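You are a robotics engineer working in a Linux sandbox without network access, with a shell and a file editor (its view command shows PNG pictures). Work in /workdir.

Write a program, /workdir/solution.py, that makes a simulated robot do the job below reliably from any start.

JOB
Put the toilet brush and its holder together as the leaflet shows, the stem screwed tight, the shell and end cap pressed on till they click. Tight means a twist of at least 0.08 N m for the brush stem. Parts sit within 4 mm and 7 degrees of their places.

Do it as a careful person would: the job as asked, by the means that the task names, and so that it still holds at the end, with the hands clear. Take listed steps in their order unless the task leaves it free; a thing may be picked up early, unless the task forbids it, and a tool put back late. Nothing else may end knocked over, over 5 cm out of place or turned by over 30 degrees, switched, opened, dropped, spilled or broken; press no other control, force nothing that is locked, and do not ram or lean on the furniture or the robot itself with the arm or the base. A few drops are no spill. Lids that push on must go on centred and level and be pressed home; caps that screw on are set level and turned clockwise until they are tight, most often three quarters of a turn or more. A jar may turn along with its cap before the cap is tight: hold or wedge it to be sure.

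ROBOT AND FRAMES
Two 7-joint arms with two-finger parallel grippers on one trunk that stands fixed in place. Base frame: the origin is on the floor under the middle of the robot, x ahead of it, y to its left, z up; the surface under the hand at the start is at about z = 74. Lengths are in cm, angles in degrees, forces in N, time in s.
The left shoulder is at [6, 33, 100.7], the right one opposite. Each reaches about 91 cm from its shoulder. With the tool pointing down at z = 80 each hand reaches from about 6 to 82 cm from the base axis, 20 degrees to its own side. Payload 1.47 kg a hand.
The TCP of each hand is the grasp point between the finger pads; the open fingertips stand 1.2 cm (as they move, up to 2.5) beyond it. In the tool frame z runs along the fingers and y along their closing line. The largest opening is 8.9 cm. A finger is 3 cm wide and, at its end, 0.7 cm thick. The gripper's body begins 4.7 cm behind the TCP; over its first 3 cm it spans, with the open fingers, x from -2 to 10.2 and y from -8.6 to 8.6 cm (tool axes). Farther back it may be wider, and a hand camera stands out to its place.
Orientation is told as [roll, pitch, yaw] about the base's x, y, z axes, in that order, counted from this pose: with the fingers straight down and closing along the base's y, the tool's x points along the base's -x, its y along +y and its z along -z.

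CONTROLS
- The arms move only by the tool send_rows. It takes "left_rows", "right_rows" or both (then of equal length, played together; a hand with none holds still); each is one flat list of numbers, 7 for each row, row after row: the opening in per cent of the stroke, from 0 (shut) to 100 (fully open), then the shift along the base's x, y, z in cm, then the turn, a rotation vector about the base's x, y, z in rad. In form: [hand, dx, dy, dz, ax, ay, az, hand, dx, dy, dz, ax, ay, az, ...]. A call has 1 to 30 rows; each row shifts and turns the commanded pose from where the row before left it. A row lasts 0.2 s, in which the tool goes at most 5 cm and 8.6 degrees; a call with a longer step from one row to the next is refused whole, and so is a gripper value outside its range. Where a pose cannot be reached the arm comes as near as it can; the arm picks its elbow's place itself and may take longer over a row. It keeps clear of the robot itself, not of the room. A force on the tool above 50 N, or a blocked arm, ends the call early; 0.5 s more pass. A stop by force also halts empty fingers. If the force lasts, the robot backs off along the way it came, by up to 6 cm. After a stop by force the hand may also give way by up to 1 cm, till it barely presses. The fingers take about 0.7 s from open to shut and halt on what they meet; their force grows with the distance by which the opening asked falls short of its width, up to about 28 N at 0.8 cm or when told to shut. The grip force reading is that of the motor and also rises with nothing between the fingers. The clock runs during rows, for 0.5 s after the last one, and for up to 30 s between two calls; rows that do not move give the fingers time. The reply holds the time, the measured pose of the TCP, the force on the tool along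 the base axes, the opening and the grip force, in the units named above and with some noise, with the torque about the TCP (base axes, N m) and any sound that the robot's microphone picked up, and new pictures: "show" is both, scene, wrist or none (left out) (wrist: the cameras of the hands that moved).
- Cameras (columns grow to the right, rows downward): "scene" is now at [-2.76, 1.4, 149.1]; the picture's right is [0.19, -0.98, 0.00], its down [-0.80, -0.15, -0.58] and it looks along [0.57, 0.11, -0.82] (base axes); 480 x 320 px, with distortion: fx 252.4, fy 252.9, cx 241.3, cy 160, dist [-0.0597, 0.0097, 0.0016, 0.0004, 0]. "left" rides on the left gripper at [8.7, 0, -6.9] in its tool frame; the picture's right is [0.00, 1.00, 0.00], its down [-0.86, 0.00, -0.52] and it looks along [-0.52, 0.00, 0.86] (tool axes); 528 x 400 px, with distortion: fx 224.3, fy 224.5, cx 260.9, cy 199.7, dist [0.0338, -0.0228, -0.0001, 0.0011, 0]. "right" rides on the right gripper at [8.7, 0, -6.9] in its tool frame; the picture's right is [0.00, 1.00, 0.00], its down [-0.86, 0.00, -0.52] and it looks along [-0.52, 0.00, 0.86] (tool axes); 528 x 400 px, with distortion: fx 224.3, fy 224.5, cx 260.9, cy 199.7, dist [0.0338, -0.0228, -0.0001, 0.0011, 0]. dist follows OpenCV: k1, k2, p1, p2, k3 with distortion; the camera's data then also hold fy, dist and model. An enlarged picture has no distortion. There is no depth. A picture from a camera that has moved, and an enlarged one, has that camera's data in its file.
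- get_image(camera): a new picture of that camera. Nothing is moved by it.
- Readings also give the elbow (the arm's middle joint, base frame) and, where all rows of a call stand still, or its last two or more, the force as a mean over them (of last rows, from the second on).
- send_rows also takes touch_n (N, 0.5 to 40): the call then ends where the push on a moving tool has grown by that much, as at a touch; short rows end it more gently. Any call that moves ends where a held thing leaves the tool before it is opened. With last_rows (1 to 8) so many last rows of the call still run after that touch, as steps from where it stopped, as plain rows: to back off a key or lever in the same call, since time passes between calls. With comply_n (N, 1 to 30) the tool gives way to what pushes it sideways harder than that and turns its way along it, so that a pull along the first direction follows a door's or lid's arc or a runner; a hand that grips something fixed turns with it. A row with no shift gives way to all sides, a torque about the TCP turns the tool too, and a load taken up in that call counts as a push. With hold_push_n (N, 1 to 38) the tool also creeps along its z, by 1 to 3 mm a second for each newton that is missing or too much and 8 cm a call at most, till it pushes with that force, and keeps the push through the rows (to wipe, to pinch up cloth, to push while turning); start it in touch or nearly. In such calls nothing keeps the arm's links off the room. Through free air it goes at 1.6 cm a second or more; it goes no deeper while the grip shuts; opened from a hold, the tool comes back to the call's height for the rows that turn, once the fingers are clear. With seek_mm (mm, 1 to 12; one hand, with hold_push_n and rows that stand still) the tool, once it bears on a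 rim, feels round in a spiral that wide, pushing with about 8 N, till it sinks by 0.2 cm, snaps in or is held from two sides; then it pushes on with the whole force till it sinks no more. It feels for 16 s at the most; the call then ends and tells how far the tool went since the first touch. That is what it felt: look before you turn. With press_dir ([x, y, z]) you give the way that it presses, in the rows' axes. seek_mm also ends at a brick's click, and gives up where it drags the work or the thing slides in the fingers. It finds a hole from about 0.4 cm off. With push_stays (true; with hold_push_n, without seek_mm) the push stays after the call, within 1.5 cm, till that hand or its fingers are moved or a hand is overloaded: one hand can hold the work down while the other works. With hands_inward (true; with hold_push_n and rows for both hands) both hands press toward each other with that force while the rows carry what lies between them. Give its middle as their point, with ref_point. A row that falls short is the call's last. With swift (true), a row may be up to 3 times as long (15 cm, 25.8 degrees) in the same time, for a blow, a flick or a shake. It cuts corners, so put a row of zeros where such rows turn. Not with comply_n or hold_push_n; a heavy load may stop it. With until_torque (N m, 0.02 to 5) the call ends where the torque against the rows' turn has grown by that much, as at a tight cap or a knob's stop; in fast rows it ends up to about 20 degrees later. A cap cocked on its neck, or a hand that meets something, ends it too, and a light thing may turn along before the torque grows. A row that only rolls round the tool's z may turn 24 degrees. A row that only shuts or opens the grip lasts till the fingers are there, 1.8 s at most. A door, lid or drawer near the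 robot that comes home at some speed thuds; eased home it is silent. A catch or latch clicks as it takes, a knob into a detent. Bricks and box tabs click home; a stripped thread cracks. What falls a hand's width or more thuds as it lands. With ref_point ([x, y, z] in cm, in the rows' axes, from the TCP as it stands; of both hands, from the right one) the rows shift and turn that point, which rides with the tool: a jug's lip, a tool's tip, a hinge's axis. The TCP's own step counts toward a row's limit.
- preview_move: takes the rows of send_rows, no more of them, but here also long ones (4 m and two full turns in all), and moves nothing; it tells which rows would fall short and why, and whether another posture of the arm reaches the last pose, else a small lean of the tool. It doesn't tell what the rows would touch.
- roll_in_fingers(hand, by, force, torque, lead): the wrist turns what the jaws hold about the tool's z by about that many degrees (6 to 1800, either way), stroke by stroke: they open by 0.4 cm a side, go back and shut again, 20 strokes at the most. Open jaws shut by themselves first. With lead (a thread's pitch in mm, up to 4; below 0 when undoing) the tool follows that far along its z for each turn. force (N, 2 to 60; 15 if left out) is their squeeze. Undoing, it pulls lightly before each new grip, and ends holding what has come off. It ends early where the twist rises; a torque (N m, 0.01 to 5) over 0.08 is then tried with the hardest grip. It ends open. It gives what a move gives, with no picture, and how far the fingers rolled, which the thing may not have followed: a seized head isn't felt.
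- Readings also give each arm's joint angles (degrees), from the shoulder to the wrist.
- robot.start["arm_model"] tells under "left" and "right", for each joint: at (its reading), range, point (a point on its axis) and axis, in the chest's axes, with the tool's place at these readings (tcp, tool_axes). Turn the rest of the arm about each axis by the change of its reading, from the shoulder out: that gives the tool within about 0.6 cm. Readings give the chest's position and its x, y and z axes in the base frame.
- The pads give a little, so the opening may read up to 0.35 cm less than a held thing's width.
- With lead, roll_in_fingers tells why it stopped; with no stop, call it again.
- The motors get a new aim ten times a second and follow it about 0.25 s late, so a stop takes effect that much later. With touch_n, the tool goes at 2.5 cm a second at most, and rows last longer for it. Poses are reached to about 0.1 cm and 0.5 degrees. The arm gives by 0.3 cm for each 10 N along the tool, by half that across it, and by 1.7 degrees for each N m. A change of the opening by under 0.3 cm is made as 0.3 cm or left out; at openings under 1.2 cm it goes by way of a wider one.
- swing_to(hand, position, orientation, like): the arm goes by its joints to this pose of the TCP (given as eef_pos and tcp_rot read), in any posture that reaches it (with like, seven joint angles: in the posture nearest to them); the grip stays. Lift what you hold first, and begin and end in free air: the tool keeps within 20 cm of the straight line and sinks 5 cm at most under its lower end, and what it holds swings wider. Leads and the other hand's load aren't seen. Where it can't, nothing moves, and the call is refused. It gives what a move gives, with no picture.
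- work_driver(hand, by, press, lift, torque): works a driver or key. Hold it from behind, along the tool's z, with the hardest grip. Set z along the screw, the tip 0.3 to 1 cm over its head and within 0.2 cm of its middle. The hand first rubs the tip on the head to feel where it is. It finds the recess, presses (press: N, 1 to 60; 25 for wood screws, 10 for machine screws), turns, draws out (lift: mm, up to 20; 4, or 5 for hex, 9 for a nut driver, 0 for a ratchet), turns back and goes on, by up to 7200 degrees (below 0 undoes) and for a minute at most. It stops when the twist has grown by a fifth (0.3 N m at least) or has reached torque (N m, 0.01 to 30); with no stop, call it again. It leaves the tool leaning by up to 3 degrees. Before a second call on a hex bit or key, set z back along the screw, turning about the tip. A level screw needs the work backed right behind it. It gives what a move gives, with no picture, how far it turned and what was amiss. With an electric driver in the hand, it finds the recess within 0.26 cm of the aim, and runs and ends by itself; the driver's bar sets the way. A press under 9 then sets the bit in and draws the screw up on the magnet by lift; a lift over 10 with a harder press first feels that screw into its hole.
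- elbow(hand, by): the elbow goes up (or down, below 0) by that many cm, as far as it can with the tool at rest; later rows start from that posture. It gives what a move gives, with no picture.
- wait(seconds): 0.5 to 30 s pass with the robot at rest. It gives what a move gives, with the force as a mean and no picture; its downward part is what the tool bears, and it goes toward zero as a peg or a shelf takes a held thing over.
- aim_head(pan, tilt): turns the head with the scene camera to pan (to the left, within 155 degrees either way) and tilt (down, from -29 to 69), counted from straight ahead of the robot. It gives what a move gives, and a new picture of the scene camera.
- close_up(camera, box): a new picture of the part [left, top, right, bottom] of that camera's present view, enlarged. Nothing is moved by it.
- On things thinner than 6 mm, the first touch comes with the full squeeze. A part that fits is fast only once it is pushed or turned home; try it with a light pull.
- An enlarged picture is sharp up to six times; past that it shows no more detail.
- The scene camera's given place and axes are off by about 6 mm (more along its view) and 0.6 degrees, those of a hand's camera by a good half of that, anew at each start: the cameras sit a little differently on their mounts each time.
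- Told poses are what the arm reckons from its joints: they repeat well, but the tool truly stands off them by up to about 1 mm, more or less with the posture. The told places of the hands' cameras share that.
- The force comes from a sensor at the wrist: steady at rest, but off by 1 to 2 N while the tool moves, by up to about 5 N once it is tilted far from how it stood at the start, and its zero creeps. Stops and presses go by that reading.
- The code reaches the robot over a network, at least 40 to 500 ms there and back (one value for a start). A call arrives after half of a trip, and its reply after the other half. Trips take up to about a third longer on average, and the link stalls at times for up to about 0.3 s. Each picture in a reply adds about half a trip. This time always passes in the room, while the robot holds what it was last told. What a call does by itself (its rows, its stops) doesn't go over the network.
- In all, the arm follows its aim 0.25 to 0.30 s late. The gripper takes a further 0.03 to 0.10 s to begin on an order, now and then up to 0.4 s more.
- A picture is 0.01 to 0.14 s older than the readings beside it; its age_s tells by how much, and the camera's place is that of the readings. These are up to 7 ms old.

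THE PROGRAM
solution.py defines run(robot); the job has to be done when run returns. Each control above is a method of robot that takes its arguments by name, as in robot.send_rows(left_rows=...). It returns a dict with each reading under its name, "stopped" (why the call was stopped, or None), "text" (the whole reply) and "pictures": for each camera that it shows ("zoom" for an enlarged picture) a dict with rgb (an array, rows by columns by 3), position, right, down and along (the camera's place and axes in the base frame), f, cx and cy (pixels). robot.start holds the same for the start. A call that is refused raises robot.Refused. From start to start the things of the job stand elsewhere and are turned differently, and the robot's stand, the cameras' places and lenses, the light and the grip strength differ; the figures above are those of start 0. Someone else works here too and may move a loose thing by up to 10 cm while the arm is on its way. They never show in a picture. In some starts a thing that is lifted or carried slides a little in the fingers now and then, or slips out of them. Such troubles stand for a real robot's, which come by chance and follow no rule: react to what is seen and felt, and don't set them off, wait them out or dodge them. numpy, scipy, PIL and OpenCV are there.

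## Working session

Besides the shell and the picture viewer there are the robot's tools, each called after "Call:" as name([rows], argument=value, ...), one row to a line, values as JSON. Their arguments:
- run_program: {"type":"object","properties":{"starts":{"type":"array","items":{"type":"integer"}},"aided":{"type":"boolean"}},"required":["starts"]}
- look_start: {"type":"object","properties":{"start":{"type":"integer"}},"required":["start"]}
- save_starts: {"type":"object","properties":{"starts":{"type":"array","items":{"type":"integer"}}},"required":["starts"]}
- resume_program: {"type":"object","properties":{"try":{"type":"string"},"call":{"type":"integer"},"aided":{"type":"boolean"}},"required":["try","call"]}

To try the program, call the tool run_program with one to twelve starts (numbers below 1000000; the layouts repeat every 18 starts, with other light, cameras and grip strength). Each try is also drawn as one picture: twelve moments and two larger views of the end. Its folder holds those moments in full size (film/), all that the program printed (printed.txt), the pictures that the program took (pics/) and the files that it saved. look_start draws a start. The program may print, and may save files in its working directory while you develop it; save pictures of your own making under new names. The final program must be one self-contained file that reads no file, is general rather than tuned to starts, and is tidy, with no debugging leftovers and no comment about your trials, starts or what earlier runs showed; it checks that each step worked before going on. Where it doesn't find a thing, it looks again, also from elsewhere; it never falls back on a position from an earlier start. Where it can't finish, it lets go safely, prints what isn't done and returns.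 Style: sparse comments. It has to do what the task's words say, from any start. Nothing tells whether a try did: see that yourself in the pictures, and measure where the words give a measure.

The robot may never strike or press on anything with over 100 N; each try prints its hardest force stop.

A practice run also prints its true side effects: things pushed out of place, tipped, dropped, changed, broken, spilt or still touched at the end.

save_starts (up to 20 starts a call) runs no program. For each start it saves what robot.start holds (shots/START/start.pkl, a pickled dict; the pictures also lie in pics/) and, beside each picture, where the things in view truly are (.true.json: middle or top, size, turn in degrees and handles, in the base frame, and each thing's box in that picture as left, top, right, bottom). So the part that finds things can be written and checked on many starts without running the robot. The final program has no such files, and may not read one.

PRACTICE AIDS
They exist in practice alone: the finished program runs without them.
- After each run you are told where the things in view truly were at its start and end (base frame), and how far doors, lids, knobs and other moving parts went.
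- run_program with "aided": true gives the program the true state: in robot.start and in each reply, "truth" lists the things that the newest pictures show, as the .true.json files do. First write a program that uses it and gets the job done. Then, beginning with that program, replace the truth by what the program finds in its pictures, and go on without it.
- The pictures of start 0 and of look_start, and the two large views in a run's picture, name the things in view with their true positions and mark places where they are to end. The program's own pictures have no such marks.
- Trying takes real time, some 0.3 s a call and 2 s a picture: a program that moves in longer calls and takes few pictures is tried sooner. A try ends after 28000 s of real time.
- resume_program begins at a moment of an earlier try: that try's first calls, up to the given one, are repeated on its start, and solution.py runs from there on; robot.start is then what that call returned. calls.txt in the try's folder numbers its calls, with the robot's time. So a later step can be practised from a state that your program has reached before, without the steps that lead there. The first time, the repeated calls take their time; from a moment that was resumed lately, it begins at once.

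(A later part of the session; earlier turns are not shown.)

```bash
cd /workdir && sed -n 1,620p solution.py
```

```text
"""Puts the toilet brush and its holder together.

The parts are found by fitting the edges of their models to the pictures. Each is taken in a grasp
that also suits its place, or else passed to the other hand, and is measured again before it goes in.
Lengths are in cm; a pose is a 4 by 4 matrix in the base frame.
"""
import collections
import contextlib
import functools
import itertools

import cv2
import numpy as np
from numpy.linalg import inv, norm
from scipy import ndimage
from scipy.spatial import cKDTree
from scipy.spatial.transform import Rotation

X, Y, Z = np.eye(3)
TABLE = 74.0
TRUNK, SHOULDER = 16.0, 19.5  # how far an arm keeps from the robot's middle and from the other shoulder
STROKE = 8.9


class Setback(Exception):
    """A step did not go as it should."""


class Refusal(Setback):
    """The robot would not carry out a call."""


# ---------------------------------------------------------------- geometry

def pose(rotation=np.eye(3), position=(0, 0, 0)):
    T = np.eye(4)
    T[:3, :3], T[:3, 3] = rotation, position
    return T


def shift(offset):
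    return pose(position=offset)


def turn(axis, degrees, about=(0, 0, 0)):
    R = cv2.Rodrigues(np.radians(degrees) * np.asarray(axis, float))[0]
    return pose(R, about - R @ about)


def unit(v):
    return v / np.maximum(norm(v, axis=-1, keepdims=True), 1e-9)


def frame(x, y, z, position):
    return pose(Rotation.from_matrix(np.array([x, y, z]).T).as_matrix(), position)


def apply(T, points):
    return points @ T[:3, :3].T + T[:3, 3]


def sweep(poses, points):
    return points @ poses[:, :3, :3].transpose(0, 2, 1) + poses[:, None, :3, 3]


def spin(A, B):
    """The rotation vector that turns pose A into pose B."""
    return Rotation.from_matrix(B[..., :3, :3] @ np.swapaxes(A[..., :3, :3], -1, -2)).as_rotvec()


def angle(A, B):
    return np.degrees(norm(spin(A, B), axis=-1))


def distance(A, B):
    return norm(B[..., :3, 3] - A[..., :3, 3], axis=-1)


def lean(T):
    return np.degrees(np.arccos(np.clip(T[2, 2], -1, 1)))


def heading(T):
    return np.degrees(np.arctan2(T[1, 0] - T[0, 1], T[0, 0] + T[1, 1]))


def between(A, B, step=4.0):
    """Evenly spaced poses on the straight way from A to B, without A."""
    way, twist = B[:3, 3] - A[:3, 3], np.degrees(spin(A, B))
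    count = max(1, int(np.ceil(max(norm(way) / step, norm(twist) / 7.5))))
    return [shift(t * way) @ turn(twist, t, A[:3, 3]) @ A for t in np.arange(1, count + 1) / count]


def eased(A, B, step):
    """The same way, with its end taken in shorter steps."""
    path = [A, *between(A, B, step)[:-2]]
    return path[1:] + between(path[-1], B, step / 2.5)


def lattice(*axes):
    return np.stack(np.meshgrid(*axes, indexing='ij'), -1).reshape(-1, len(axes))


def thinned(points, spacing):
    return points[np.unique(np.round(points / spacing), axis=0, return_index=True)[1]]


DOWN = turn(Y, 180)


# ---------------------------------------------------------------- the robot

class Chain:
    """Kinematics of one arm, for many postures at once."""

    RADII = np.array([7.5, 7.5, 7.5, 7.5, 7, 7, 7, 7, 5, 4.5, 4.5])

    def __init__(self, start, side):
        model = start['arm_model'][side]
        chest = frame(*start['chest axes'], start['chest position'])
        self.zero = np.radians(model['at'])
        self.low, self.high = np.radians(model['range']).T
        self.points = apply(chest, np.array(model['point']))
        self.axes = unit(np.array(model['axis'])) @ chest[:3, :3].T
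        self.tool = chest @ frame(*model['tool_axes'], model['tcp'])

    def forward(self, q):
        """Tool poses, joint points and joint axes for postures q."""
        R, p = np.tile(np.eye(3), (len(q), 1, 1)), np.zeros((len(q), 3))
        points, axes = np.zeros((2, len(q), 7, 3))
        for j, (point, axis) in enumerate(zip(self.points, self.axes)):
            points[:, j], axes[:, j] = R @ point + p, R @ axis
            a, K = (q[:, j] - self.zero[j])[:, None, None], np.cross(axis, -np.eye(3))
            R = R @ (np.eye(3) + np.sin(a) * K + (1 - np.cos(a)) * (K @ K))
            p = points[:, j] - R @ point
        T = np.tile(np.eye(4), (len(q), 1, 1))
        T[:, :3, :3], T[:, :3, 3] = R, p
        return T @ self.tool, points, axes

    def solve(self, goals, q, steps=30):
        """Postures near q for the goals, with costs that are infinite where they fall short."""
        goals = np.array(goals)
        for remaining in range(steps, -1, -1):
            T, points, axes = self.forward(q)
            error = np.c_[(goals[:, :3, 3] - T[:, :3, 3]) / 30, spin(T, goals)]
            if not remaining:
                break
            J = np.concatenate([np.cross(axes, T[:, None, :3, 3] - points) / 30, axes], 2)
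            inverse = J @ inv(J.transpose(0, 2, 1) @ J + 0.001 * np.eye(6))
            ease = 0.6 * (np.clip(q, self.low + 0.6, self.high - 0.6) - q) - q * [0, 0, 0.25, 0, 0.05, 0, 0]
            ease *= remaining > 4
            step = ease + (inverse @ (error - (ease[:, None] @ J)[:, 0])[..., None])[..., 0]
            step /= np.maximum(1, np.abs(step).max(1, keepdims=True) / 0.4)
            q = np.clip(q + step, self.low + 0.15, self.high - 0.15)
        room = np.c_[np.minimum(q - self.low, self.high - q), np.abs(q[:, 5]), q[:, 3] - 0.5]
        cost = q ** 2 @ [0.03, 0, 0.5, 0, 0.1, 0, 0.02] + 8 * (np.maximum(0, 0.5 - room) ** 2).sum(1)
        return q, np.where(norm(error, axis=1) < 0.004, cost, np.inf)

    def steer(self, q, point, track):
        """Postures near q that have this point of the tool's frame on the track."""
        for _ in range(6):
            T, points, axes = self.forward(q)
            places = sweep(T, point[None])
            J = np.cross(axes, places - points)
            step = J @ inv(J.transpose(0, 2, 1) @ J + 100 * np.eye(3)) @ (track - places[:, 0])[..., None]
            q = np.clip(q + step[..., 0], np.minimum(q, self.low + 0.15), np.maximum(q, self.high - 0.15))
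        return q

    def reach(self, goals):
        """The best posture for each goal, and its cost."""
        goals = np.array(goals)
        wrists = [(*bend, twist) for bend in ((0, 75), (80, 75), (-80, 75), (0, -50)) for twist in (-120, 0, 120)]
        q = np.radians([[0, 0, 0, 90, *wrist] for wrist in wrists]) * np.ones((len(goals), 1, 1))
        way = goals[:, :3, 3] - 22 * goals[:, :3, 2] - self.points[0]
        q[:, :, 0] = self.axes[0, 2] * np.arctan2(way[:, 1], way[:, 0])[:, None]
        q, cost = self.solve(np.repeat(goals, len(wrists), 0), q.reshape(-1, 7))
        best = cost.reshape(len(goals), -1).argmin(1) + len(wrists) * np.arange(len(goals))
        return q[best], cost[best]

    def stretch(self, tools):
        """About how far the tool poses lie beyond an easy reach."""
        x, y, z = sweep(inv(tools), self.points[:1])[:, 0].T
        return np.hypot(np.hypot(x, y) - 7.6, z + 24.7) - 62.5

    def balls(self, q):
        """Centres of the balls that wrap the links."""
        T, points, axes = self.forward(q)
        shoulder, elbow, wrist = points[:, 0], points[:, 3], points[:, 5]
        forearm = axes[:, 4] * np.sign((self.points[3] - self.points[5]) @ self.axes[4])
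        return np.stack([shoulder + t * (elbow - shoulder) for t in (0.3, 0.65, 1)]
                        + [wrist + t * forearm for t in (28, 21, 14, 7, 0)]
                        + [T[:, :3, 3] - t * T[:, :3, 2] for t in (26, 21, 17)], 1)


def ball_gap(first, second):
    return (norm(first[:, :, None] - second[:, None], axis=3) - Chain.RADII - Chain.RADII[:, None]).min((1, 2))


def tip(width):
    """How far the fingertips stand beyond the TCP."""
    return np.sqrt(5.5 ** 2 - (width / 2 - 0.9) ** 2) - 2.99


def hand_boxes(width):
    """Lower and upper corners of the boxes that wrap a hand, in its tool frame; the fingers come first."""
    y, z = width / 2, tip(width)
    fingers = np.array([[(-1.5, y, z - 3.8), (1.5, y + 0.7, z)],
                        [(-0.8, y + 0.5, z - 4.5), (0.8, y + 1.3, z - 1)],
                        [(-1.2, y + 0.3, z - 7), (1.2, y + 3.2, z - 4.2)]])
    mirrored = np.sort(fingers * [1, -1, 1], 1)
    body = [[(-1.2, -5.4 - 0.73 * y, -10), (1.2, 5.4 + 0.73 * y, z - 6.2)],
            [(-2.1, -5.2, -8), (2.1, 5.2, -4.7)],
            [(-4.5, -5.2, -15), (3.9, 5.2, -7.2)],
            [(2, -2, -12), (11.2, 2, -5.5)]]
    return np.concatenate([np.stack([fingers, mirrored], 1).reshape(-1, 2, 3), body])


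def box_points(boxes, spacing):
    return np.concatenate([lattice(*[np.linspace(a, b, 2 + int((b - a) / spacing)) for a, b in box.T])
                           for box in boxes])


def box_distance(boxes, tools, points):
    """For each tool pose, how far its boxes stay from the points."""
    boxes, points = np.float32(boxes)[..., None], np.float32(points).T
    low, high = boxes[:, 0].min(0) - 4, boxes[:, 1].max(0) + 4
    distances = []
    for T in np.float32(tools):
        local = T[:3, :3].T @ (points - T[:3, 3:])
        local = local[:, ((local > low) & (local < high)).all(0)]
        gap = np.maximum(boxes[:, 0] - local, local - boxes[:, 1])
        distances.append((norm(np.maximum(gap, 0), axis=1) + np.minimum(gap.max(1), 0)).min(initial=4))
    return np.array(distances)


class Figure:
    """The room that an arm takes up at one moment."""

    def __init__(self, arm):
        self.tool, self.boxes = arm.tool, hand_boxes(arm.opening)
        self.balls = arm.chain.balls(arm.joints[None])[0]

    def hides(self, eye, points):
        rays = points - eye
        local = rays @ self.tool[:3, :3] + 1e-9
        corners = self.boxes + [[-0.25], [0.25]] - apply(inv(self.tool), eye)
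        t = corners[..., None] / local.T
        enter, leave = t.min(1).max(1), t.max(1).min(1)
        by_hand = ((enter < leave) & (enter > 0) & (enter < 1)).any(0)
        along = np.clip((self.balls - eye) @ rays.T / (rays ** 2).sum(1), 0, 1)
        passing = norm(along[..., None] * rays + eye - self.balls[:, None], axis=2)
        return by_hand | (passing < Chain.RADII[:, None]).any(0)


class Link:
    """Calls the robot and keeps its newest readings and what it has heard."""

    def __init__(self, robot):
        self.robot, self.readings, self.sounds = robot, dict(robot.start), ''

    def __call__(self, control, **arguments):
        try:
            reply = getattr(self.robot, control)(**arguments)
        except self.robot.Refused as refusal:
            raise Refusal(f'{control} was refused: {refusal}') from refusal
        self.readings.update(reply)
        self.sounds += reply.get('heard', '')
        return reply


class Arm:
    """One arm. With a part as its load, grasp is how it was taken and hold where it now sits in the tool's frame."""

    def __init__(self, link, side):
        self.link, self.side = link, side
        self.chain = Chain(link.readings, side)
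        self.width = STROKE
        self.parked = self.joints
        self.load = self.grasp = self.hold = None

    def reading(self, name):
        return np.array(self.link.readings[f'{self.side}_{name}'])

    @property
    def tool(self):
        rotation = Rotation.from_euler('xyz', self.reading('tcp_rot'), degrees=True)
        return pose(rotation.as_matrix(), self.reading('eef_pos')) @ DOWN

    @property
    def joints(self):
        return np.radians(self.reading('joint angles'))

    @property
    def opening(self):
        return float(self.reading('opening'))

    def act(self, control, **arguments):
        """Tells why the call stopped early, or else gives an empty text."""
        stopped = self.link(control, **arguments)['stopped'] or ''
        if self.load:
            self.load.pose = self.tool @ self.hold
            if self.opening < max(0.15, self.grasp.width - 1.1):
                self.load.pose = None
                self.open(self.opening + 1.2)
                self.slide(shift(4 * Z) @ self.tool)
                raise Setback('it slipped out of the fingers')
        return stopped

    def follow(self, path, **options):
        poses = np.array([self.tool, *path])
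        rows = np.c_[np.full(len(path), 100 * self.width / STROKE),
                     np.diff(poses[:, :3, 3], axis=0), spin(poses[:-1], poses[1:])]
        for chunk in np.array_split(rows, -(-len(rows) // 30)):
            if stopped := self.act('send_rows', **{f'{self.side}_rows': chunk.ravel().tolist()}, **options):
                return stopped
        return ''

    def stay(self, rows, **options):
        return self.follow([self.tool] * rows, **options)

    def slide(self, goal, step=2.0, **options):
        """Goes straight to the goal, and on again where only the grip was in doubt."""
        stopped = ''
        for _ in range(3):
            if distance(self.tool, goal) > 0.03 or angle(self.tool, goal) > 0.2:
                stopped = self.follow(eased(self.tool, goal, step) + [goal], **options)
            if 'left the tool' not in stopped:
                return stopped
            self.stay(3)
        return ''

    def feel(self, goal, force=6):
        """Goes toward the goal till it touches something twice in the same place; tells how far short that is."""
        for _ in range(4):
            before = self.tool
            if not self.slide(goal, 0.45, touch_n=force) or min(distance(self.tool, T) for T in (before, goal)) < 0.4:
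                break
        return distance(self.tool, goal)

    def push(self, force, line, **options):
        """Pushes down the vertical through the pose line, making up for what the arm has given sideways so far."""
        goal = shift((self.tool - line)[2, 3] * Z) @ line
        path = between(self.tool, goal, 0.4) + [goal] * 5
        return self.follow(path, hold_push_n=force, press_dir=[0, 0, -1], **options)

    def swing(self, goal, posture):
        orientation = Rotation.from_matrix((goal @ DOWN @ turn(Y, 0.01))[:3, :3]).as_euler('xyz', degrees=True)
        with contextlib.suppress(Refusal):
            for _ in range(3):
                stopped = self.act('swing_to', hand=self.side, position=goal[:3, 3].tolist(),
                                   orientation=orientation.tolist(), like=np.degrees(posture).tolist())
                if 'left the tool' not in stopped:
                    return stopped
        return self.slide(goal, 3)

    def open(self, width=STROKE):
        self.load = None
        if width != self.width:
            self.width = width
            self.stay(2)

    def shut_on(self, part, grasp):
        self.open(0)
        if not max(0.15, grasp.width - 0.45) < self.opening < grasp.width + 0.45:
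            self.open(grasp.opening)
            raise Setback('the fingers did not get hold of it')
        self.load, self.grasp, self.hold = part, grasp, inv(grasp.tool)
        part.pose = self.tool @ self.hold
        if part.origin is None:
            part.origin = part.middle

    def update_hold(self):
        self.hold = inv(self.tool) @ self.load.pose
        tool = inv(self.hold)
        if distance(tool, self.grasp.tool) > 0.6 or angle(tool, self.grasp.tool) > 8:
            self.grasp = Grasp(tool, self.grasp.width, 0, self.grasp.seats)


# ---------------------------------------------------------------- grasps

class Grasp:
    """A pose of the tool in a part's frame. Only one that seats may put the part in its place."""

    def __init__(self, tool, width, cost, seats):
        self.tool, self.width, self.cost, self.seats = tool, width, cost, seats
        self.opening = min(width + 2.2, STROKE)
        self.approach = [tool @ shift(-gap * Z) for gap in (6, 3, 0)]
        self.raising = []

    def boxes(self, slack=-0.3):
        """The room that the hand takes up, open and shut."""
        return np.r_[hand_boxes(self.width + slack)[:2], hand_boxes(self.opening)]


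class Hook(Grasp):
    """For a lying tube, too wide for the hand: one finger raises its mouth, then both pinch its upper wall."""

    def __init__(self, mouth, length, wall, skew, roll, seats):
        wrist = turn(Y, skew) @ DOWN @ turn(Z, roll)
        super().__init__(mouth @ shift((2.9 - wall / 2) * Y) @ wrist, wall, 0.5 + abs(skew) / 40, seats)
        self.opening = 3.6

        def tool(rise, gap=0, back=0):
            rim = apply(turn(X, -rise, (0, -2.9, -length)), (3 - wall) * Y)
            return mouth @ shift(rim) @ turn(X, -40) @ shift((self.opening / 2 - gap) * Y) @ wrist @ shift(-back * Z)

        self.approach = [tool(0, 0.7, back) for back in (6, 3, 0)]
        self.raising = [tool(rise) for rise in range(0, 34, 3)]


def hooks(mouth, length, wall, seats):
    return [Hook(mouth, length, wall, skew, roll, seats) for skew in range(-54, 55, 18) for roll in (0, 180)]


def pinches(height, width, tilts, yaws=(0,), seats=False, cost=0):
    """Grasps across a part's axis at that height: with the middle of the pads, their end or one of their corners."""
    spots = (0, 1.6, 0), (0, 0.7, 0.3), (0.9, 0.55, 0.8), (-0.9, 0.55, 0.8)
    tilts = sorted({sign * tilt for tilt in tilts for sign in (1, -1)} - {-180})
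    return [Grasp(shift(height * Z) @ turn(Z, yaw) @ turn(Y, tilt) @ DOWN @ shift((across, 0, depth - tip(width))),
                  width, cost + weakness + seats * abs(tilt) / 50, seats)
            for tilt, yaw, (across, depth, weakness) in itertools.product(tilts, yaws, spots)
            if tilt % 180 or not across]


def presses(height, opening, yaws=(0,)):
    """Ways to stand the fingertips on a part's top."""
    return [Grasp(shift((height + tip(opening)) * Z) @ turn(Z, yaw) @ DOWN, opening, 0, False) for yaw in yaws]


# ---------------------------------------------------------------- models of the things

def ring(a, b, z, power, count=48):
    t = (np.arange(count) + 0.5) * 2 * np.pi / count
    r = (np.abs(np.cos(t)) ** power + np.abs(np.sin(t)) ** power) ** (-1 / power)
    return np.c_[a * r * np.cos(t), b * r * np.sin(t), np.full(count, z)]


def oval(*profile):
    """Rings of the holder's section, each given by its offset from the shell's outside and its height."""
    return [ring(5 + offset, 2.9 + offset, z, 3) for offset, z in profile]


def round_(*profile, count=48):
    return [ring(radius, radius, z, 2, count) for radius, z in profile]


def square(*profile):
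    return [ring(a, b, z, 1000, 4) for a, b, z in profile]


class Shape:
    """A solid made of lofts. Each is a closed run of rings: up the outside, then down the inside."""

    def __init__(self, *lofts, spacing=0.2):
        ends, faces, triangles = [], [], []
        for loft in map(np.array, lofts):
            ahead, aside = np.roll(loft, -1, 0), np.roll(loft, -1, 1)
            across = np.roll(ahead, -1, 1)
            normal = unit(np.cross(aside - ahead, across - loft))
            ends += [(loft, aside), (loft, ahead)]
            faces += [(normal, np.roll(normal, 1, 0)), (normal, np.roll(normal, 1, 1))]
            triangles += [(loft, aside, across), (loft, across, ahead)]
        ends, faces, triangles = (np.concatenate([np.stack(group, 2).reshape(-1, len(group), 3) for group in groups])
                                  for groups in (ends, faces, triangles))
        sides = triangles[:, 1:] - triangles[:, :1]
        areas = norm(np.cross(sides[:, 0], sides[:, 1]), axis=1) / 2
        self.triangles = triangles[areas > 1e-6]

        edges = ends[:, 1] - ends[:, 0]
        run = np.cumsum(norm(edges, axis=1))
        marks = np.arange(spacing / 2, run[-1], spacing)
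        edge = np.searchsorted(run, marks)
        self.tangents, self.faces = unit(edges[edge]), faces[edge]
        self.marks = ends[edge, 1] - self.tangents * (run[edge] - marks)[:, None]
        self.sharp = self.faces.prod(1).sum(1) < 0.9

        random = np.random.default_rng(0)
        chosen = random.choice(len(areas), int(areas.sum() / spacing ** 2), p=areas / areas.sum())
        spread = (random.dirichlet([1, 1, 1], len(chosen))[..., None] * triangles[chosen]).sum(1)
        self.skin = random.permutation(thinned(np.r_[self.marks[self.sharp], spread], 2 * spacing))
        self.tree = cKDTree(self.skin)
        self.box = np.array([self.skin.min(0), self.skin.max(0)])
        self.middle = self.box.mean(0)
        self.radius = norm(self.skin - self.middle, axis=1).max()
        self.step = 0.4 + 0.04 * self.radius

    def edges(self, eye, count):
        """Points and tangents of the outline and of the creases that are in sight from the eye."""
        facing = np.einsum('ijk,ik->ij', self.faces, eye - self.marks) > 0
        found = np.flatnonzero((facing[:, 0] != facing[:, 1]) | (facing[:, 0] & self.sharp))
        found = found[np.linspace(0, len(found) - 1, min(count, len(found))).astype(int)]
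        found = found[~self.hides(eye, self.marks[found] + 0.02 * self.faces[found].sum(1))]
        return self.marks[found], self.tangents[found]

    @functools.cache
    def template(self, direction):
        """A few edge points about the middle, as seen from that direction."""
        marks, tangents = self.edges(self.middle + 50 * unit(np.array(direction)), 70)
        return marks - self.middle, tangents

    def hides(self, eye, points):
        corners = self.triangles - eye
        planes = np.cross(np.roll(corners, 1, 1), np.roll(corners, -1, 1))
        volume = (planes[:, 0] * corners[:, 0]).sum(1)
        front = volume > 1e-6
        a, b, c = np.float32(planes[front]).transpose(1, 0, 2) @ np.float32(points - eye).T
        return ((np.minimum(np.minimum(a, b), c) > 0) & (a + b + c > np.float32(1.002 * volume[front, None]))).any(0)


# Mean and spread of log brightness, green over red and blue over green, each against the table's.
METAL = (-0.1, -0.04, -0.04), (0.65, 0.055, 0.06)
DARK = (-0.6, 0, -0.02), (0.27, 0.08, 0.08)
TEAL = (-0.7, 0.65, -0.04), (0.6, 0.3, 0.12)
WHITE = (0.35, -0.07, -0.08), (0.28, 0.06, 0.06)
CREAM = (0.2, -0.1, -0.11), (0.4, 0.06, 0.06)

UPRIGHT, INVERTED, FLAT, ON_EDGE = np.eye(4), turn(X, 180), turn(X, 90), turn(Y, 90)
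# How far a fit may shift a thing along x, y and z, and turn it about them.
LOOSE, LEVEL, MOUNTED = (2, 2, 1, 0.2, 0.2, 0.3), (2, 2, 0.05, 0.002, 0.002, 0.3), (1, 1, 0.1, 0.01, 0.01, 0.1)
TILTS = 0, 20, 45, 70, 90


class Thing:
    """Something on the table; its pose is None till it has been found. Clarity is the share of its edges that show.

    Its origin is where a hand first got hold of it; its misses are where a hand came for it in vain.
    """

    name = ''
    lofts = ()
    spacing = 0.2
    period = 180
    rests = (UPRIGHT,)
    reversible = False
    tint = METAL
    clarity = 0.7
    freedom = LEVEL

    def __init__(self):
        self.shape = Shape(*self.lofts, spacing=self.spacing)
        self.pose = self.origin = None
        self.misses = []

    @property
    def middle(self):
        return apply(self.pose, self.shape.middle)

    @property
    def top(self):
        return apply(self.pose, self.shape.box[1] * Z)

    @property
    def skin(self):
        return apply(self.pose, self.shape.skin)

    @property
    def missed(self):
        return sum(norm(miss - self.middle) < 3 for miss in self.misses)

    @property
    def reversed(self):
        return self.pose @ turn(Y, 180, self.shape.middle)

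    def is_new_at(self, spots):
        """Whether it is known not to have been at the spots in the first pictures."""
        if self.origin is None:
            return np.zeros(spots.shape[:-1], bool)
        return norm(spots - self.origin, axis=-1) > self.shape.radius

    def covers(self, points, margin=0.2):
        return (np.abs(apply(inv(self.pose), points)) < self.shape.box[1] + margin)[..., :2].all(-1)

    def overlap(self, other):
        return (other.shape.tree.query(apply(inv(other.pose), self.skin[:100]))[0] < 0.4).mean()

    def may_hide(self, eye, other):
        ray = other.middle - eye
        t = np.clip((self.middle - eye) @ ray / (ray @ ray), 0, 1)
        return norm(eye + t * ray - self.middle) < self.shape.radius + t * other.shape.radius


class Leaflet(Thing):
    name = 'leaflet'
    lofts = [square((0, 0, 0), (21, 9.65, 0)) + list(square((21, 0.2, 26.4), (0, 0, 26.4)) + 5.3 * Y)]
    spacing = 0.6
    rests, period = (turn(Z, -135),), 90  # it faces the reader
    tint = CREAM


class Board(Thing):
    name = 'board'
    clarity = 0.75
    lofts = [square((0, 0, 0), (10, 15, 0), (10, 15, 0.8), (0, 0, 0.8))]
    spacing = 0.3


class Rack(Board):
    name = 'rack'
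    lofts = Board.lofts + [
        np.add(round_((1.3, 0.8), (1.3, 3.3), (0.95, 3.3), (0.95, 0.8), count=24), (5.5, 10, 0)),
        np.add(square((3, 1.3, 0.8), (3, 1.3, 3.2), (2.7, 1, 3.2), (2.7, 1, 0.8)), (-4, 10, 0)),
        np.add(round_((0, 0.8), (0.58, 0.8), (0.58, 3.2), (0, 3.2), count=16), (5, -1, 0)),
        np.add(round_((0, 0.8), (0.55, 0.8), (0.55, 1.3), (0, 1.3), count=16), (-4, -6, 0))]
    period = 360


class Foot(Thing):
    name = 'foot'
    tint = DARK
    freedom = MOUNTED
    lofts = [round_((0, 0.8), (0, 0)) + oval((1.4, 0), (1.4, 0.8), (0.8, 1.8), (0.3, 1.8), (0.06, 1.5), (0.06, 0.8))]


class Part(Thing):
    """A thing whose place is on its mate's axis, at a level above the mate's bottom.

    It has entered once it is within catch of that level, and goes home under a push of so many newtons.
    Of a concealed part little shows there, but it only goes down where its mate lines it up.
    """
```

```bash
cd /workdir && sed -n 620,1250p solution.py
```

```text
    freedom = LOOSE
    grasps = presses = ()
    mate, level, catch, push = '', 0, 0.35, 0
    clicks = concealed = False

    def __init__(self):
        super().__init__()
        self.turns = np.array([turn(Z, yaw) for yaw in np.arange(0, 360, self.period or 22.5)])
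        self.grasps = [grasp for grasp in sorted(self.grasps, key=lambda grasp: grasp.cost)
                       if grasp.raising or box_distance(grasp.boxes(0.2), grasp.approach, self.shape.skin).min() > 0.05]
        self.certainty = 0


class Shell(Part):
    name = 'shell'
    clarity = 0.65
    lofts = [oval((-0.1, 0), (0, 0.3), (0, 10.5), (-0.2, 10.5), (-0.3, 10.2), (-0.3, 0))]
    rests = FLAT, ON_EDGE, UPRIGHT
    reversible = True
    grasps = (hooks(shift(10.5 * Z), 10.5, 0.3, True) + hooks(DOWN, 10.5, 0.3, False)
              + pinches(8.8, 5.8, (0, 20, 45), seats=True) + pinches(2.5, 5.8, (90, 135, 180)))
    mate, level = 'foot', 0.8
    presses = [Grasp(shift(5.8 * Z) @ DOWN, STROKE, 0, False)]  # with the palm: its rim is too thin for the fingertips
    clicks = True


class Cup(Part):
    name = 'cup'
    tint = TEAL
    lofts = [oval((-0.6, 0), (-0.4, 0.5), (-0.4, 8.5), (0, 8.5), (0, 9.7), (-0.5, 9.7), (-0.7, 9.4), (-0.7, 0.4))
             + round_((0, 0.4), (0, 0))]
    rests = UPRIGHT, turn(X, 87), turn(Y, 87), INVERTED
    reversible = True
    grasps = (hooks(shift(9.7 * Z), 9.7, 0.7, False) + pinches(9.35, 5.8, (0, 20, 45), seats=True)
              + pinches(2.5, 5, (90, 135, 180)))
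    mate, level = 'shell', 2
    presses = presses(9.7, 4.5)


class Head(Part):
    name = 'head'
    clarity = 0.5
    tint = DARK
    lofts = [[ring(a, b, z, 4) for a, b, z in ((0, 0, 0), (2.3, 0.3, 0), (2.48, 0.45, 0.3), (2.48, 0.45, 7.1))]
             + round_((0.7, 9), (0.7, 12.8), (0.28, 12.8), (0.28, 13.75), (0.2, 13.9), (0, 13.9))]
    rests = UPRIGHT, FLAT
    grasps = pinches(11.4, 1.4, TILTS, (0, 45, 90, 135), seats=True)
    mate, level = 'cup', 0.4
    presses = presses(13.9, 0)
    concealed = True


class Guard(Part):
    name = 'guard'
    clarity = 0.78
    tint = WHITE
    lofts = [oval((-1, 0), (-0.8, 0.25), (-0.8, 0.65), (0, 0.65), (0, 1.05))
             + round_((1.5, 1.05), (1.5, 2.35), (0.82, 2.35), (0.82, 0.25), (1, 0))]
    rests = UPRIGHT, INVERTED
    grasps = pinches(1.95, 3, TILTS, (0, 45, 90, 135), seats=True) + pinches(0.6, 5.8, (135, 160, 180))
    mate, level = 'cup', 9.05
    presses = presses(2.35, 1.9, (0, 90))


class Stem(Part):
    name = 'stem'
    clarity = 0.6
    lofts = [round_((0, 0), (0.79, 0), (0.79, 6.7), (1.1, 6.7), (1.1, 7), (0.6, 7), (0.6, 16.25), (0.45, 16.5),
                    (0, 16.5), count=32)]
    period = 0
    rests = UPRIGHT, FLAT
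    reversible = True
    grasps = (pinches(15.2, 1.2, (0,), seats=True) + pinches(9.3, 1.2, (70, 90, 110))
              + pinches(4.6, 1.58, (45, 70, 90, 110, 135), cost=0.2))
    mate, level, catch = 'head', 12.8, 0.7
    presses = presses(16.5, 0)


class Grip(Part):
    name = 'grip'
    tint = TEAL
    lofts = [round_((0.78, 0), (1.18, 0), (1.18, 8.5), (0.78, 8.5), (0.64, 8.35), (0.64, 0.15), count=32)]
    period = 0
    rests = UPRIGHT, FLAT
    grasps = pinches(6.8, 2.36, TILTS, seats=True) + pinches(1.7, 2.36, (90, 135, 180))
    mate, level, catch, push = 'stem', 7, 9.3, 22
    presses = presses(8.5, 1.45)


class Cap(Part):
    name = 'cap'
    tint = WHITE
    lofts = [round_((0.72, 0), (1.25, 0), (1.25, 1.5), (0.8, 2), (0, 2), (0, 1.5), (0.61, 1.5), (0.61, 0.12), count=32)]
    spacing = 0.1
    period = 0
    rests = UPRIGHT, INVERTED, FLAT
    reversible = True
    grasps = (pinches(1.05, 2.5, TILTS, seats=True) + pinches(1.65, 2.5, (0,), seats=True, cost=1)
              + pinches(0.1, 2.5, (180,)))
    mate, level, catch, push = 'stem', 15.5, 0.6, 20
    presses = presses(2, 0)
    clicks = True


# ---------------------------------------------------------------- vision

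def told_pose(picture):
    return frame(picture['right'], picture['down'], picture['along'], picture['position'])


class Camera:
    """A camera with its told mount, on a hand or on the base, and the error found in that."""

    def __init__(self, name, picture, arm=None):
        self.name, self.arm = name, arm
        self.mount = inv(arm.tool) @ told_pose(picture) if arm else told_pose(picture)
        self.size = np.array(picture['rgb'].shape[1::-1])
        self.f, self.centre = picture['f'], np.array([picture['cx'], picture['cy']])
        self.error = np.eye(4)
        self.table_tint = np.zeros(3)


def sample(image, pixels):
    """The image's values at an array of pixels; zero outside of it."""
    count = pixels.size // 2
    grid = np.resize(np.float32(pixels), (count // 256 + 1, 256, 2))
    values = cv2.remap(image, grid, None, cv2.INTER_LINEAR).reshape(-1, 3)
    return values[:count].reshape(*pixels.shape[:-1], 3)


class Sight:
    """What a camera has before it at one moment, with the arms that stand in its way."""

    def __init__(self, camera, figures):
        self.camera, self.figures = camera, figures
        self.pose = (camera.arm.tool @ camera.mount if camera.arm else camera.mount) @ camera.error
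        self.f, self.centre = camera.f, camera.centre

    @property
    def eye(self):
        return self.pose[:3, 3]

    def project(self, points):
        local = (points - self.eye) @ self.pose[:3, :3]
        return local[..., :2] / np.maximum(local[..., 2:], 0.01) * self.f + self.centre

    def scale(self, point):
        """Pixels to the cm."""
        return self.f / max((point - self.eye) @ self.pose[:3, 2], 5)

    def shows(self, points):
        pixels = self.project(points)
        shown = ((pixels > 3) & (pixels < self.camera.size - 4)).all(1)
        for figure in self.figures:
            shown[shown] = ~figure.hides(self.eye, points[shown])
        return shown

    def shows_of(self, thing, others, points):
        """Which of a thing's points are in sight past the others."""
        shown = self.shows(points)
        for other in others:
            if other is not thing and other.may_hide(self.eye, thing):
                back = inv(other.pose)
                shown[shown] = ~other.shape.hides(apply(back, self.eye), apply(back, points[shown]))
        return shown


class View(Sight):
    """A picture, freed of its distortion."""

    def __init__(self, camera, picture, figures):
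        super().__init__(camera, figures)
        self.told = told_pose(picture)
        self.pose = self.told @ camera.error
        self.f, self.centre = picture['f'], np.array([picture['cx'], picture['cy']])
        self.rgb = np.ascontiguousarray(picture['rgb'])
        if 'dist' in picture:
            lens, plain = (np.array([[self.f, 0, self.centre[0]], [0, fy, self.centre[1]], [0, 0, 1]])
                           for fy in (picture['fy'], self.f))
            self.rgb = cv2.undistort(self.rgb, lens, np.array(picture['dist'], float), None, plain)
        smooth = cv2.GaussianBlur(np.float32(self.rgb), (0, 0), 0.7)
        self.tint = cv2.transform(np.log(smooth + 6), np.array([[1 / 3] * 3, [-1, 1, 0], [0, -1, 1]]))
        light = cv2.GaussianBlur(smooth.mean(2), (0, 0), 4)[..., None] + 30
        self.slopes = [cv2.Scharr(smooth, -1, *order) / 32 / light for order in ((1, 0), (0, 1))]
        self.faint = 0.01 + 2.5 * float(np.median(norm(self.slopes[0][::4, ::4], axis=2)))

    def is_blank(self, points):
        """Which points fall where the picture has no edge nearby."""
        power = cv2.dilate(np.hypot(*self.slopes), np.ones((5, 5)))
        return self.shows(points) & (norm(sample(power, self.project(points)), axis=1) < 1.5 * self.faint)

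    def normals(self, points, tangents):
        return unit(self.project(points + 0.01 * tangents) - self.project(points)) @ [[0, 1], [-1, 0]]

    def likeness(self, tint, points):
        """How well the picture's colour at the points agrees with a tint."""
        off = (sample(self.tint, self.project(points)) - self.camera.table_tint - tint[0]) / tint[1]
        return np.exp(-0.5 * (off ** 2).sum(-1))

    def edge_field(self, blur):
        """The direction of the edges round each pixel, as a vector at twice their angle."""
        dx, dy = self.slopes
        xx, xy, yy = (dx * dx).sum(2), (dx * dy).sum(2), (dy * dy).sum(2)
        power = cv2.dilate(xx + yy, np.ones((3, 3))) + self.faint ** 2
        return blur * cv2.GaussianBlur(np.dstack([xx - yy, 2 * xy]) / power[..., None], (0, 0), blur)


class Match:
    """The picture's edges that lie near each point of a thing's edges, measured across them."""

    def __init__(self, view, thing, others, reach, count):
        self.view, self.thing = view, thing
        marks, tangents = thing.shape.edges(apply(inv(thing.pose), view.eye), count)
        points = apply(thing.pose, marks)
        shown = view.shows_of(thing, others, points)
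        self.marks, self.share = marks[shown], shown.mean()
        if not shown.any():
            return
        self.scale = view.scale(thing.middle)
        self.pixels = view.project(points[shown])
        self.normals = view.normals(points[shown], tangents[shown] @ thing.pose[:3, :3].T)
        half = int(max(reach * self.scale, 4))
        steps = np.arange(-half, half + 1.)
        dx, dy = (sample(slope, self.pixels[:, None] + steps[:, None] * self.normals[:, None])
                  for slope in view.slopes)
        nx, ny = self.normals.T[..., None, None]
        across, along = norm(dx * nx + dy * ny, axis=2), norm(dx * ny - dy * nx, axis=2)
        before, here, after = across[:, :-2], across[:, 1:-1], across[:, 2:]
        peak = (here > before) & (here >= after)
        self.steps = steps[1:-1] + peak * (after - before) / np.maximum(4 * here - 2 * before - 2 * after, 1e-9)
        power = peak * np.maximum(here - 1.5 * along[:, 1:-1], 0) ** 2
        self.strength = power / (power + view.faint ** 2)

    def weigh(self, blur):
        """For each point, how well an edge bears it out, and how many pixels away that edge is."""
        points = apply(self.thing.pose, self.marks)
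        gaps = self.steps - ((self.view.project(points) - self.pixels) * self.normals).sum(1, keepdims=True)
        weights = self.strength * np.exp(-0.5 * gaps ** 2 / self.variance(blur))
        return weights.max(1), (weights ** 2 * gaps).sum(1) / ((weights ** 2).sum(1) + 1e-12)

    def variance(self, blur):
        return (blur * self.scale) ** 2 + 1

    def slopes(self):
        """How the points move across their edges as the thing moves, and as the camera does."""
        points, R = apply(self.thing.pose, self.marks), self.view.pose[:3, :3]
        local = (points - self.view.eye) @ R
        slope = np.c_[self.normals, -(self.normals * local[:, :2]).sum(1) / local[:, 2]] * self.view.f / local[:, 2:]
        return (np.c_[slope @ R.T, np.cross(points - self.thing.middle, slope @ R.T)],
                -np.c_[slope, np.cross(local, slope)])


def match_all(things, views, others, reach, count):
    matches = [Match(view, thing, others, reach, count) for view in views for thing in things]
    return [match for match in matches if len(match.marks) > 5]


def small_move(twist):
    return pose(cv2.Rodrigues(twist[3:])[0], twist[:3])


def fit(things, views, others=(), blurs=(0.4, 0.2, 0.08, 0.03), count=300, anchor=None, calibrate=False):
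    """Moves the things till their edges lie on those of the views; mounted ones are drawn to a common axis.

    Each camera but that of the anchor arm may give way a little; when calibrating, it keeps what it gave.
    """
    cameras = list({view.camera: None for view in views})
    slots = {item: np.arange(6) + 6 * i for i, item in enumerate([*things, *cameras])}
    slack = [0.5 if calibrate else 0.005 if anchor and camera.arm is anchor else 0.05 for camera in cameras]
    stiffness = np.concatenate([thing.freedom for thing in things] + [[s] * 3 + [s / 50] * 3 for s in slack]) ** -2.
    origins = [(thing.pose, thing.middle) for thing in things]
    stack = [thing for thing in things if thing.freedom is MOUNTED]
    state = np.zeros(len(stiffness))
    for view in views:
        view.pose = view.told @ view.camera.error
    for blur in blurs:
        matches = match_all(things, views, others, 3 * blur, count)
        for _ in range(4):
            H, g = np.diag(stiffness), -stiffness * state
            for match in matches:
                support, gaps = match.weigh(blur)
                J, slot = np.hstack(match.slopes()), np.r_[slots[match.thing], slots[match.view.camera]]
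                weighted = J.T * support / match.variance(blur) * 200 / count
                H[np.ix_(slot, slot)] += weighted @ J
                g[slot] += weighted @ gaps
            for (lower, upper), axis in itertools.product(zip(stack, stack[1:]), (0, 1)):
                slot, spring = [slots[lower][axis], slots[upper][axis]], np.array([600, -600])
                H[np.ix_(slot, slot)] += [spring, -spring]
                g[slot] += spring * (upper.middle - lower.middle)[axis]
            state += np.linalg.solve(H, g)
            for thing, (origin, middle) in zip(things, origins):
                thing.pose = shift(middle) @ small_move(state[slots[thing]]) @ shift(-middle) @ origin
            for view in views:
                view.pose = view.told @ view.camera.error @ small_move(state[slots[view.camera]])
    if calibrate:
        for camera in cameras:
            camera.error = camera.error @ small_move(state[slots[camera]])


def evidence(thing, views, others, expected=False):
    """How well the views bear out the thing's pose: about 1 where it is right.

    Where the thing is expected, it matters less whether its colour is right and whether much of it is in sight.
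    """
    total, weight, colourless = (0, 0.02, 0.85) if expected else (0, 0.1, 0.4)
    for match in match_all([thing], views, others, 0.1, 200):
        inside = apply(thing.pose, thing.shape.skin[:150])
        inside = inside[match.view.shows_of(thing, others, inside)]
        colour = match.view.likeness(thing.tint, inside).mean() if len(inside) else 0
        total += match.share * match.weigh(0.03)[0].mean() * min(1, colourless + 1.5 * colour)
        weight += match.share
    return total / weight / thing.clarity


def guesses(thing, rest, views, spots, first_views):
    """Poses of a thing resting in the given way on one of the spots, the likeliest first."""
    shape, step = thing.shape, thing.shape.step
    spots = spots - apply(rest, shape.skin - shape.middle)[:, 2].min() * Z
    shown = np.array([view.shows(spots) for view in views])
    probes = spots[:, None] + 0.7 * apply(rest, shape.skin[:10] - shape.middle)
    colour = (shown * [view.likeness(thing.tint, probes).mean(1) for view in views]).sum(0) / (shown.sum(0) + 0.1)
    spots, colour = spots[colour > 0.25], colour[colour > 0.25]
    if not len(spots):
        return
    period = thing.period if abs(rest[2, 2]) > 0.99 else 360
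    yaws = np.arange(0, period + 1e-6, np.degrees(1.4 * step / shape.radius))
< truncated lines 328-357 >
...pe, turned by R, agree with the view's at each of some nearby spots."""
    centre = spots.mean(0)
    marks, tangents = shape.template(tuple(np.round(5 * unit(view.eye - centre) @ R)))
    marks = marks @ R.T
    nx, ny = view.normals(centre + marks, tangents @ R.T).T
    axes = view.pose[:3, :3]
    x, y, z = np.float32((spots - view.eye) @ axes).T[..., None] + np.float32(marks @ axes).T[:, None]
    z = np.float32(view.f) / z
    u, v = np.float32(view.centre)
    found = cv2.remap(field, x * z + u, y * z + v, cv2.INTER_NEAREST)
    return found.reshape(len(spots), -1) @ np.float32(np.c_[nx * nx - ny * ny, 2 * nx * ny]).ravel() / len(marks)


def stereo_points(left, right):
    """The points that two views taken side by side show clearly."""
    base = right.eye - left.eye
    along = unit(np.cross(base, left.pose[:3, 1]))
    common = frame(unit(base), np.cross(along, unit(base)), along, left.eye)
    lens = np.array([[left.f, 0, left.centre[0]], [0, left.f, left.centre[1]], [0, 0, 1]])
    padded = lens + 64 * np.outer(X, Z)
    pair = [cv2.warpPerspective(view.rgb, padded @ common[:3, :3].T @ view.pose[:3, :3] @ inv(lens),
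                                (view.camera.size + (64, 0)).tolist()) for view in (left, right)]
    matcher = cv2.StereoSGBM_create(0, 64, 5, 600, 2400, 1, uniquenessRatio=15, speckleWindowSize=150, speckleRange=1)
    disparity = matcher.compute(*pair) / 16
    texture = np.abs(cv2.Sobel(cv2.GaussianBlur(pair[0], (0, 0), 1), cv2.CV_32F, 1, 0)).max(2)
    rows, columns = np.nonzero((disparity > 9) & (disparity < 62) & (texture > 25))
    rays = np.c_[columns, rows, np.ones(len(rows))] @ inv(padded).T
    points = apply(common, rays * left.f * norm(base) / disparity[rows, columns, None])
    return points[left.shows(points) & right.shows(points)]



DOUBTFUL, FAIR, LIKELY, CERTAIN = 0.52, 0.65, 0.8, 0.92


class Scene:
    """What the cameras have told of the things on the table."""

    def __init__(self, link, arms):
        self.link, self.arms = link, arms
        self.cameras = {arm: Camera(arm.side, link.readings['pictures'][arm.side], arm) for arm in arms}
        self.cameras[None] = Camera('scene', link('aim_head', pan=15, tilt=52)['pictures']['scene'])
        self.things = {kind.name: kind() for kind in
                       (Rack, Foot, Cup, Guard, Board, Leaflet, Grip, Cap, Head, Shell, Stem)}
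        self.mounted = [self.things['foot']]
        self.clutter = np.zeros((0, 3))
        self.first_views = []

    @property
    def found(self):
        return [thing for thing in self.things.values() if thing.pose is not None]

    @property
    def figures(self):
        return [Figure(arm) for arm in self.arms]

    @property
    def bearer(self):
        return next((arm for arm in self.arms if arm.load), None)

    @property
    def centre(self):
        """The middle of the work area, well in from the table's edge."""
        return np.mean([thing.pose[:3, 3] for thing in self.found if isinstance(thing, (Board, Foot))], 0)

    def partner(self, arm):
        return self.arms[arm is self.arms[0]]

    def floor(self, points):
        """The height of the table or the board under the points."""
        heights = np.full(points.shape[:-1], TABLE)
        for board in self.found:
            if isinstance(board, Board):
                heights[board.covers(points)] = TABLE + 0.8
        return heights

    def picture(self, arm):
        camera = self.cameras[arm]
        return View(camera, self.link('get_image', camera=camera.name)['pictures'][camera.name], self.figures)

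    def look(self, points, arms=None):
        """Enlarged pictures of the points from each camera that has them in sight."""
        views, figures = [], self.figures
        for camera in map(self.cameras.get, arms or self.cameras):
            sight = Sight(camera, figures)
            pixels = sight.project(points[sight.shows(points)])
            if len(pixels) < 0.2 * len(points):
                continue
            low, high = pixels.min(0), pixels.max(0)
            span = high - low + 2.5 * sight.scale(points.mean(0))
            half = np.clip((span / camera.size).max(), 1 / 6, 0.99) * camera.size / 2
            centre = np.clip((low + high) / 2, half, camera.size - half)
            reply = self.link('close_up', camera=camera.name, box=np.r_[centre - half, centre + half].tolist())
            views.append(View(camera, reply['pictures']['zoom'], figures))
        return views

    def overview(self, arms=None):
        strips = [lattice(np.linspace(20, 76, 8), np.linspace(y - 22, y + 22, 8), (TABLE, TABLE + 8))
                  for y in (-20, 13, 46)]
        return [view for strip in strips for view in self.look(strip, arms)]

    def take_stock(self, pairs):
        """Finds the things, the errors of the cameras and the clutter from pairs of views taken side by side."""
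        views = self.first_views = [first for first, _ in pairs] + self.overview([None])
        every = views + [second for _, second in pairs]
        table = lattice(np.arange(30, 60), np.arange(0, 30), [TABLE])
        for camera in self.cameras.values():
            tints = [sample(view.tint, view.project(table))[view.shows(table)]
                     for view in views if view.camera is camera]
            camera.table_tint = np.median(np.concatenate(tints), 0)
        things = list(self.things.values())
        for group, trusted in (things[:5], views[:len(pairs)]), (things[5:], views):
            for thing in group:
                self.search(thing, trusted)
            exact = [thing for thing in self.found if not isinstance(thing, Leaflet)]
            fit(exact, every, self.found, (1, 0.6, 0.3, 0.15, 0.05), 120, calibrate=True)
        self.map_clutter(pairs, every)

    def map_clutter(self, pairs, views):
        """Keeps the raised points that belong to no known thing and that two pairs of views agree on."""
        clouds = [stereo_points(*pair) for pair in pairs]
        clouds = [thinned(cloud[cloud[:, 2] > TABLE + 2.5], 0.5) for cloud in clouds]
        points = thinned(np.concatenate(clouds), 0.8)
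        known = cKDTree(np.concatenate([thing.skin for thing in self.found]))
        points = points[known.query(points, distance_upper_bound=4)[0] > 3]
        points = points[sum(view.is_blank(points) for view in views) < 2]
        points = points[sum(cKDTree(cloud).query_ball_point(points, 2, return_length=True) > 3 for cloud in clouds) > 1]
        points = points[cKDTree(points).query_ball_point(points, 3, return_length=True) > 18]
        columns = np.concatenate([points - drop * Z for drop in range(30)])
        self.clutter = thinned(columns[columns[:, 2] > TABLE], 1)

    def search(self, thing, views, area=((15, 88), (-45, 70))):
        """Looks for the thing all over the area, in each way that it may rest; tells whether it showed."""
        others = [other for other in self.found if other is not thing
                  and not (thing in self.mounted and other in self.mounted)]
        spots = lattice(*[np.arange(low, high, thing.shape.step) for low, high in area], [TABLE])
        for other in others:
            if Leaflet in (type(thing), type(other)) or isinstance(other, Board) and isinstance(thing, Board):
                spots = spots[~other.covers(spots, 0.8 * thing.shape.box[1, :2].min())]
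        rests = [UPRIGHT] if thing in self.mounted else thing.rests
        if isinstance(thing, Part):
            spots[:, 2] = self.floor(spots) if thing.freedom is LOOSE else thing.pose[2, 3]
        best, thing.pose, thing.certainty = DOUBTFUL, thing.pose if thing in self.mounted else None, 0
        for poses in (12 * [guesses(thing, rest, views, spots, self.first_views) for rest in rests])[:12]:
            if best < LIKELY:
                best = self.try_poses(thing, itertools.islice(poses, 4), views, others, best)
        return best > DOUBTFUL

    def try_poses(self, thing, poses, views, others, best, expected=False):
        """Fits the thing from each pose, keeps the result with the most evidence above best and gives that."""
        chosen, others = thing.pose, [other for other in others if other is not thing]
        for thing.pose in poses:
            fit([thing], views, others, (thing.shape.step, 0.4, 0.2, 0.1, 0.04), 100)
            score = evidence(thing, views, others, expected) - (0 if expected else self.doubt(thing))
            if score > best and not any(other.tint is thing.tint and thing.overlap(other) > 0.3 for other in others):
                best, chosen = score, thing.pose
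            if best > CERTAIN:
                break
        thing.pose = chosen
        return best

    def doubt(self, thing):
        """What speaks against the thing's pose: a hand has missed it there, or the place looked like it all along."""
        likeness = evidence(thing, self.first_views, ()) if thing.is_new_at(thing.middle) else 0
        return 0.15 * thing.missed + 0.6 * max(likeness - 0.2, 0)

    def measure(self, things, views, arm=None):
        """Fits the things, as that arm's camera has them; tells which of them the views do not bear out."""
        before, load = [thing.pose for thing in things], self.bearer and self.bearer.load
        fit(things, views, self.found, anchor=arm)
        if load in things:
            self.search_hand(self.bearer, views)
            fit(things, views, self.found, (0.15, 0.08, 0.03), anchor=arm)
        missing = []
        for thing, earlier in zip(things, before):
            if evidence(thing, views, self.found, expected=True) < (DOUBTFUL if thing is load else FAIR):
                thing.pose = earlier
                missing.append(thing)
                if thing in self.mounted[1:]:
                    thing.pose = self.seat(thing)
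        return missing

    def inspect(self, part, arm=None):
        """Looks closely at a loose part, and at which way round it is; tells whether it is there."""
        views = self.look(part.skin[:200])
        missing = self.measure([part], views, arm)
        if missing and part.reversible and not part.certainty:
            part.pose = part.reversed
            missing = self.measure([part], views, arm)
        if missing:
            return False
        if part.reversible and not self.is_in_place(part, 1.5, 1):
            ways = [part.pose]
            part.certainty += self.credit(part, views)
            part.pose = part.reversed
            fit([part], views, self.found, anchor=arm)
            part.certainty -= self.credit(part, views)
            part.pose, part.certainty = [*ways, part.pose][int(part.certainty < 0)], abs(part.certainty)
        return True

    def credit(self, part, views):
        """The evidence for a part's pose, less where that has it floating over the table or sunk into it."""
        gap = abs((part.skin[:, 2] - self.floor(part.skin)).min())
        return evidence(part, views, self.found, expected=True) - 0.4 * np.clip(gap - 0.3, 0, 0.5)

    def search_hand(self, arm, views):
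        """Tries where the arm's load may have slid or swung to between the pads; the less it shows, the farther."""
        score, axis = evidence(arm.load, views, self.found, expected=True), arm.hold[:3, 2]
        slips = lattice(0.8 * np.arange(-9, 10), (-0.9, 0, 0.9), range(-48, 49, 12))
        count = 0 if score > CERTAIN else 12 if score > FAIR else 150
        holds = np.array([turn(Y, swing) @ shift(along * axis + aside * np.cross(Y, axis)) @ arm.hold
                          for along, aside, swing in slips[np.argsort(np.abs(slips) @ (0.5, 1, 0.08))[:250]]])
        holds = holds[box_distance(hand_boxes(arm.opening)[-3:], inv(holds), arm.load.shape.skin[:300]) > -0.5]
        self.try_poses(arm.load, arm.tool @ holds[:count], views, self.found, score + 0.03, expected=True)

    def search_holder(self, part):
        """Tells whether the part is in its place or on the way there."""
        seat = self.seat(part)
        askew = [seat @ shift(0.7 * Z) @ turn(Z, yaw) for yaw in range(20, part.period, 20) if not part.concealed]
        places = [seat, *between(seat, self.entry(part, 0), 0.8), *askew]
        views = self.look(sweep(np.array(places), part.shape.skin[:50]).reshape(-1, 3))
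        if self.try_poses(part, places, views, self.found, FAIR, expected=True) > FAIR:
            return part not in self.measure([part, *self.mounted], views)
        part.pose = None
        return False

    def search_rim(self, part):
        """Tells whether the part leans in the holder or is caught in its mouth."""
        places = np.array([place @ turn(axis, tilt) for place in (self.entry(part, -1), self.seat(part) @ shift(Z))
                           for axis in (Y, X) for tilt in (12, -12, 25, -25, 40, -40)])
        views = self.look(sweep(places, part.shape.skin[:20]).reshape(-1, 3))
        return self.try_poses(part, places, views, self.found, LIKELY, expected=True) > LIKELY

    def still_sits(self, part):
        if part not in self.mounted:
            return False
        shows = part not in self.measure(self.mounted, self.look(part.skin[:200]))
        return (shows or part.concealed) and self.is_in_place(part, 0.4, 0.4)

    def review(self, current):
        """Looks again for those other loose parts that are not where they were; one on the holder stays there."""
        if loose := {part: part.pose for part in self.found if part.freedom is LOOSE and part is not current}:
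            for part in self.measure(list(loose), self.look(np.concatenate([part.skin[:40] for part in loose]))):
                stays = self.mounted[0].covers(part.middle)
                if not (stays or self.inspect(part) or self.search(part, self.overview())):
                    part.pose = loose[part]

    def seat(self, part):
        """The part's place in the holder, turned as near to the part as its symmetry allows."""
        mate = self.things[part.mate].pose
        twist = 0 if part.pose is None else heading(part.pose) - heading(mate)
        if part.period:
            twist = part.period * round(twist / part.period)
        return shift(apply(mate, part.level * Z)) @ turn(Z, heading(mate) + twist)

    @property
    def summit(self):
        """The mounted thing that reaches highest: the next part has to pass its top."""
        return max(self.mounted, key=lambda thing: thing.top[2])

    def entry(self, part, height):
        return pose(self.seat(part)[:3, :3], self.summit.top + height * Z)

    def rise(self, part):
        return part.pose[2, 3] - self.seat(part)[2, 3]

    def is_in_place(self, part, rise, aside=0.33):
        seat = self.seat(part)
        aside, skew = (0.9, 25) if part.concealed else (aside, 6.5)
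        lined_up = norm((part.pose - seat)[:2, 3]) < aside and angle(seat, part.pose) < skew
        return lined_up and -0.3 < self.rise(part) < rise


# ---------------------------------------------------------------- planning
```

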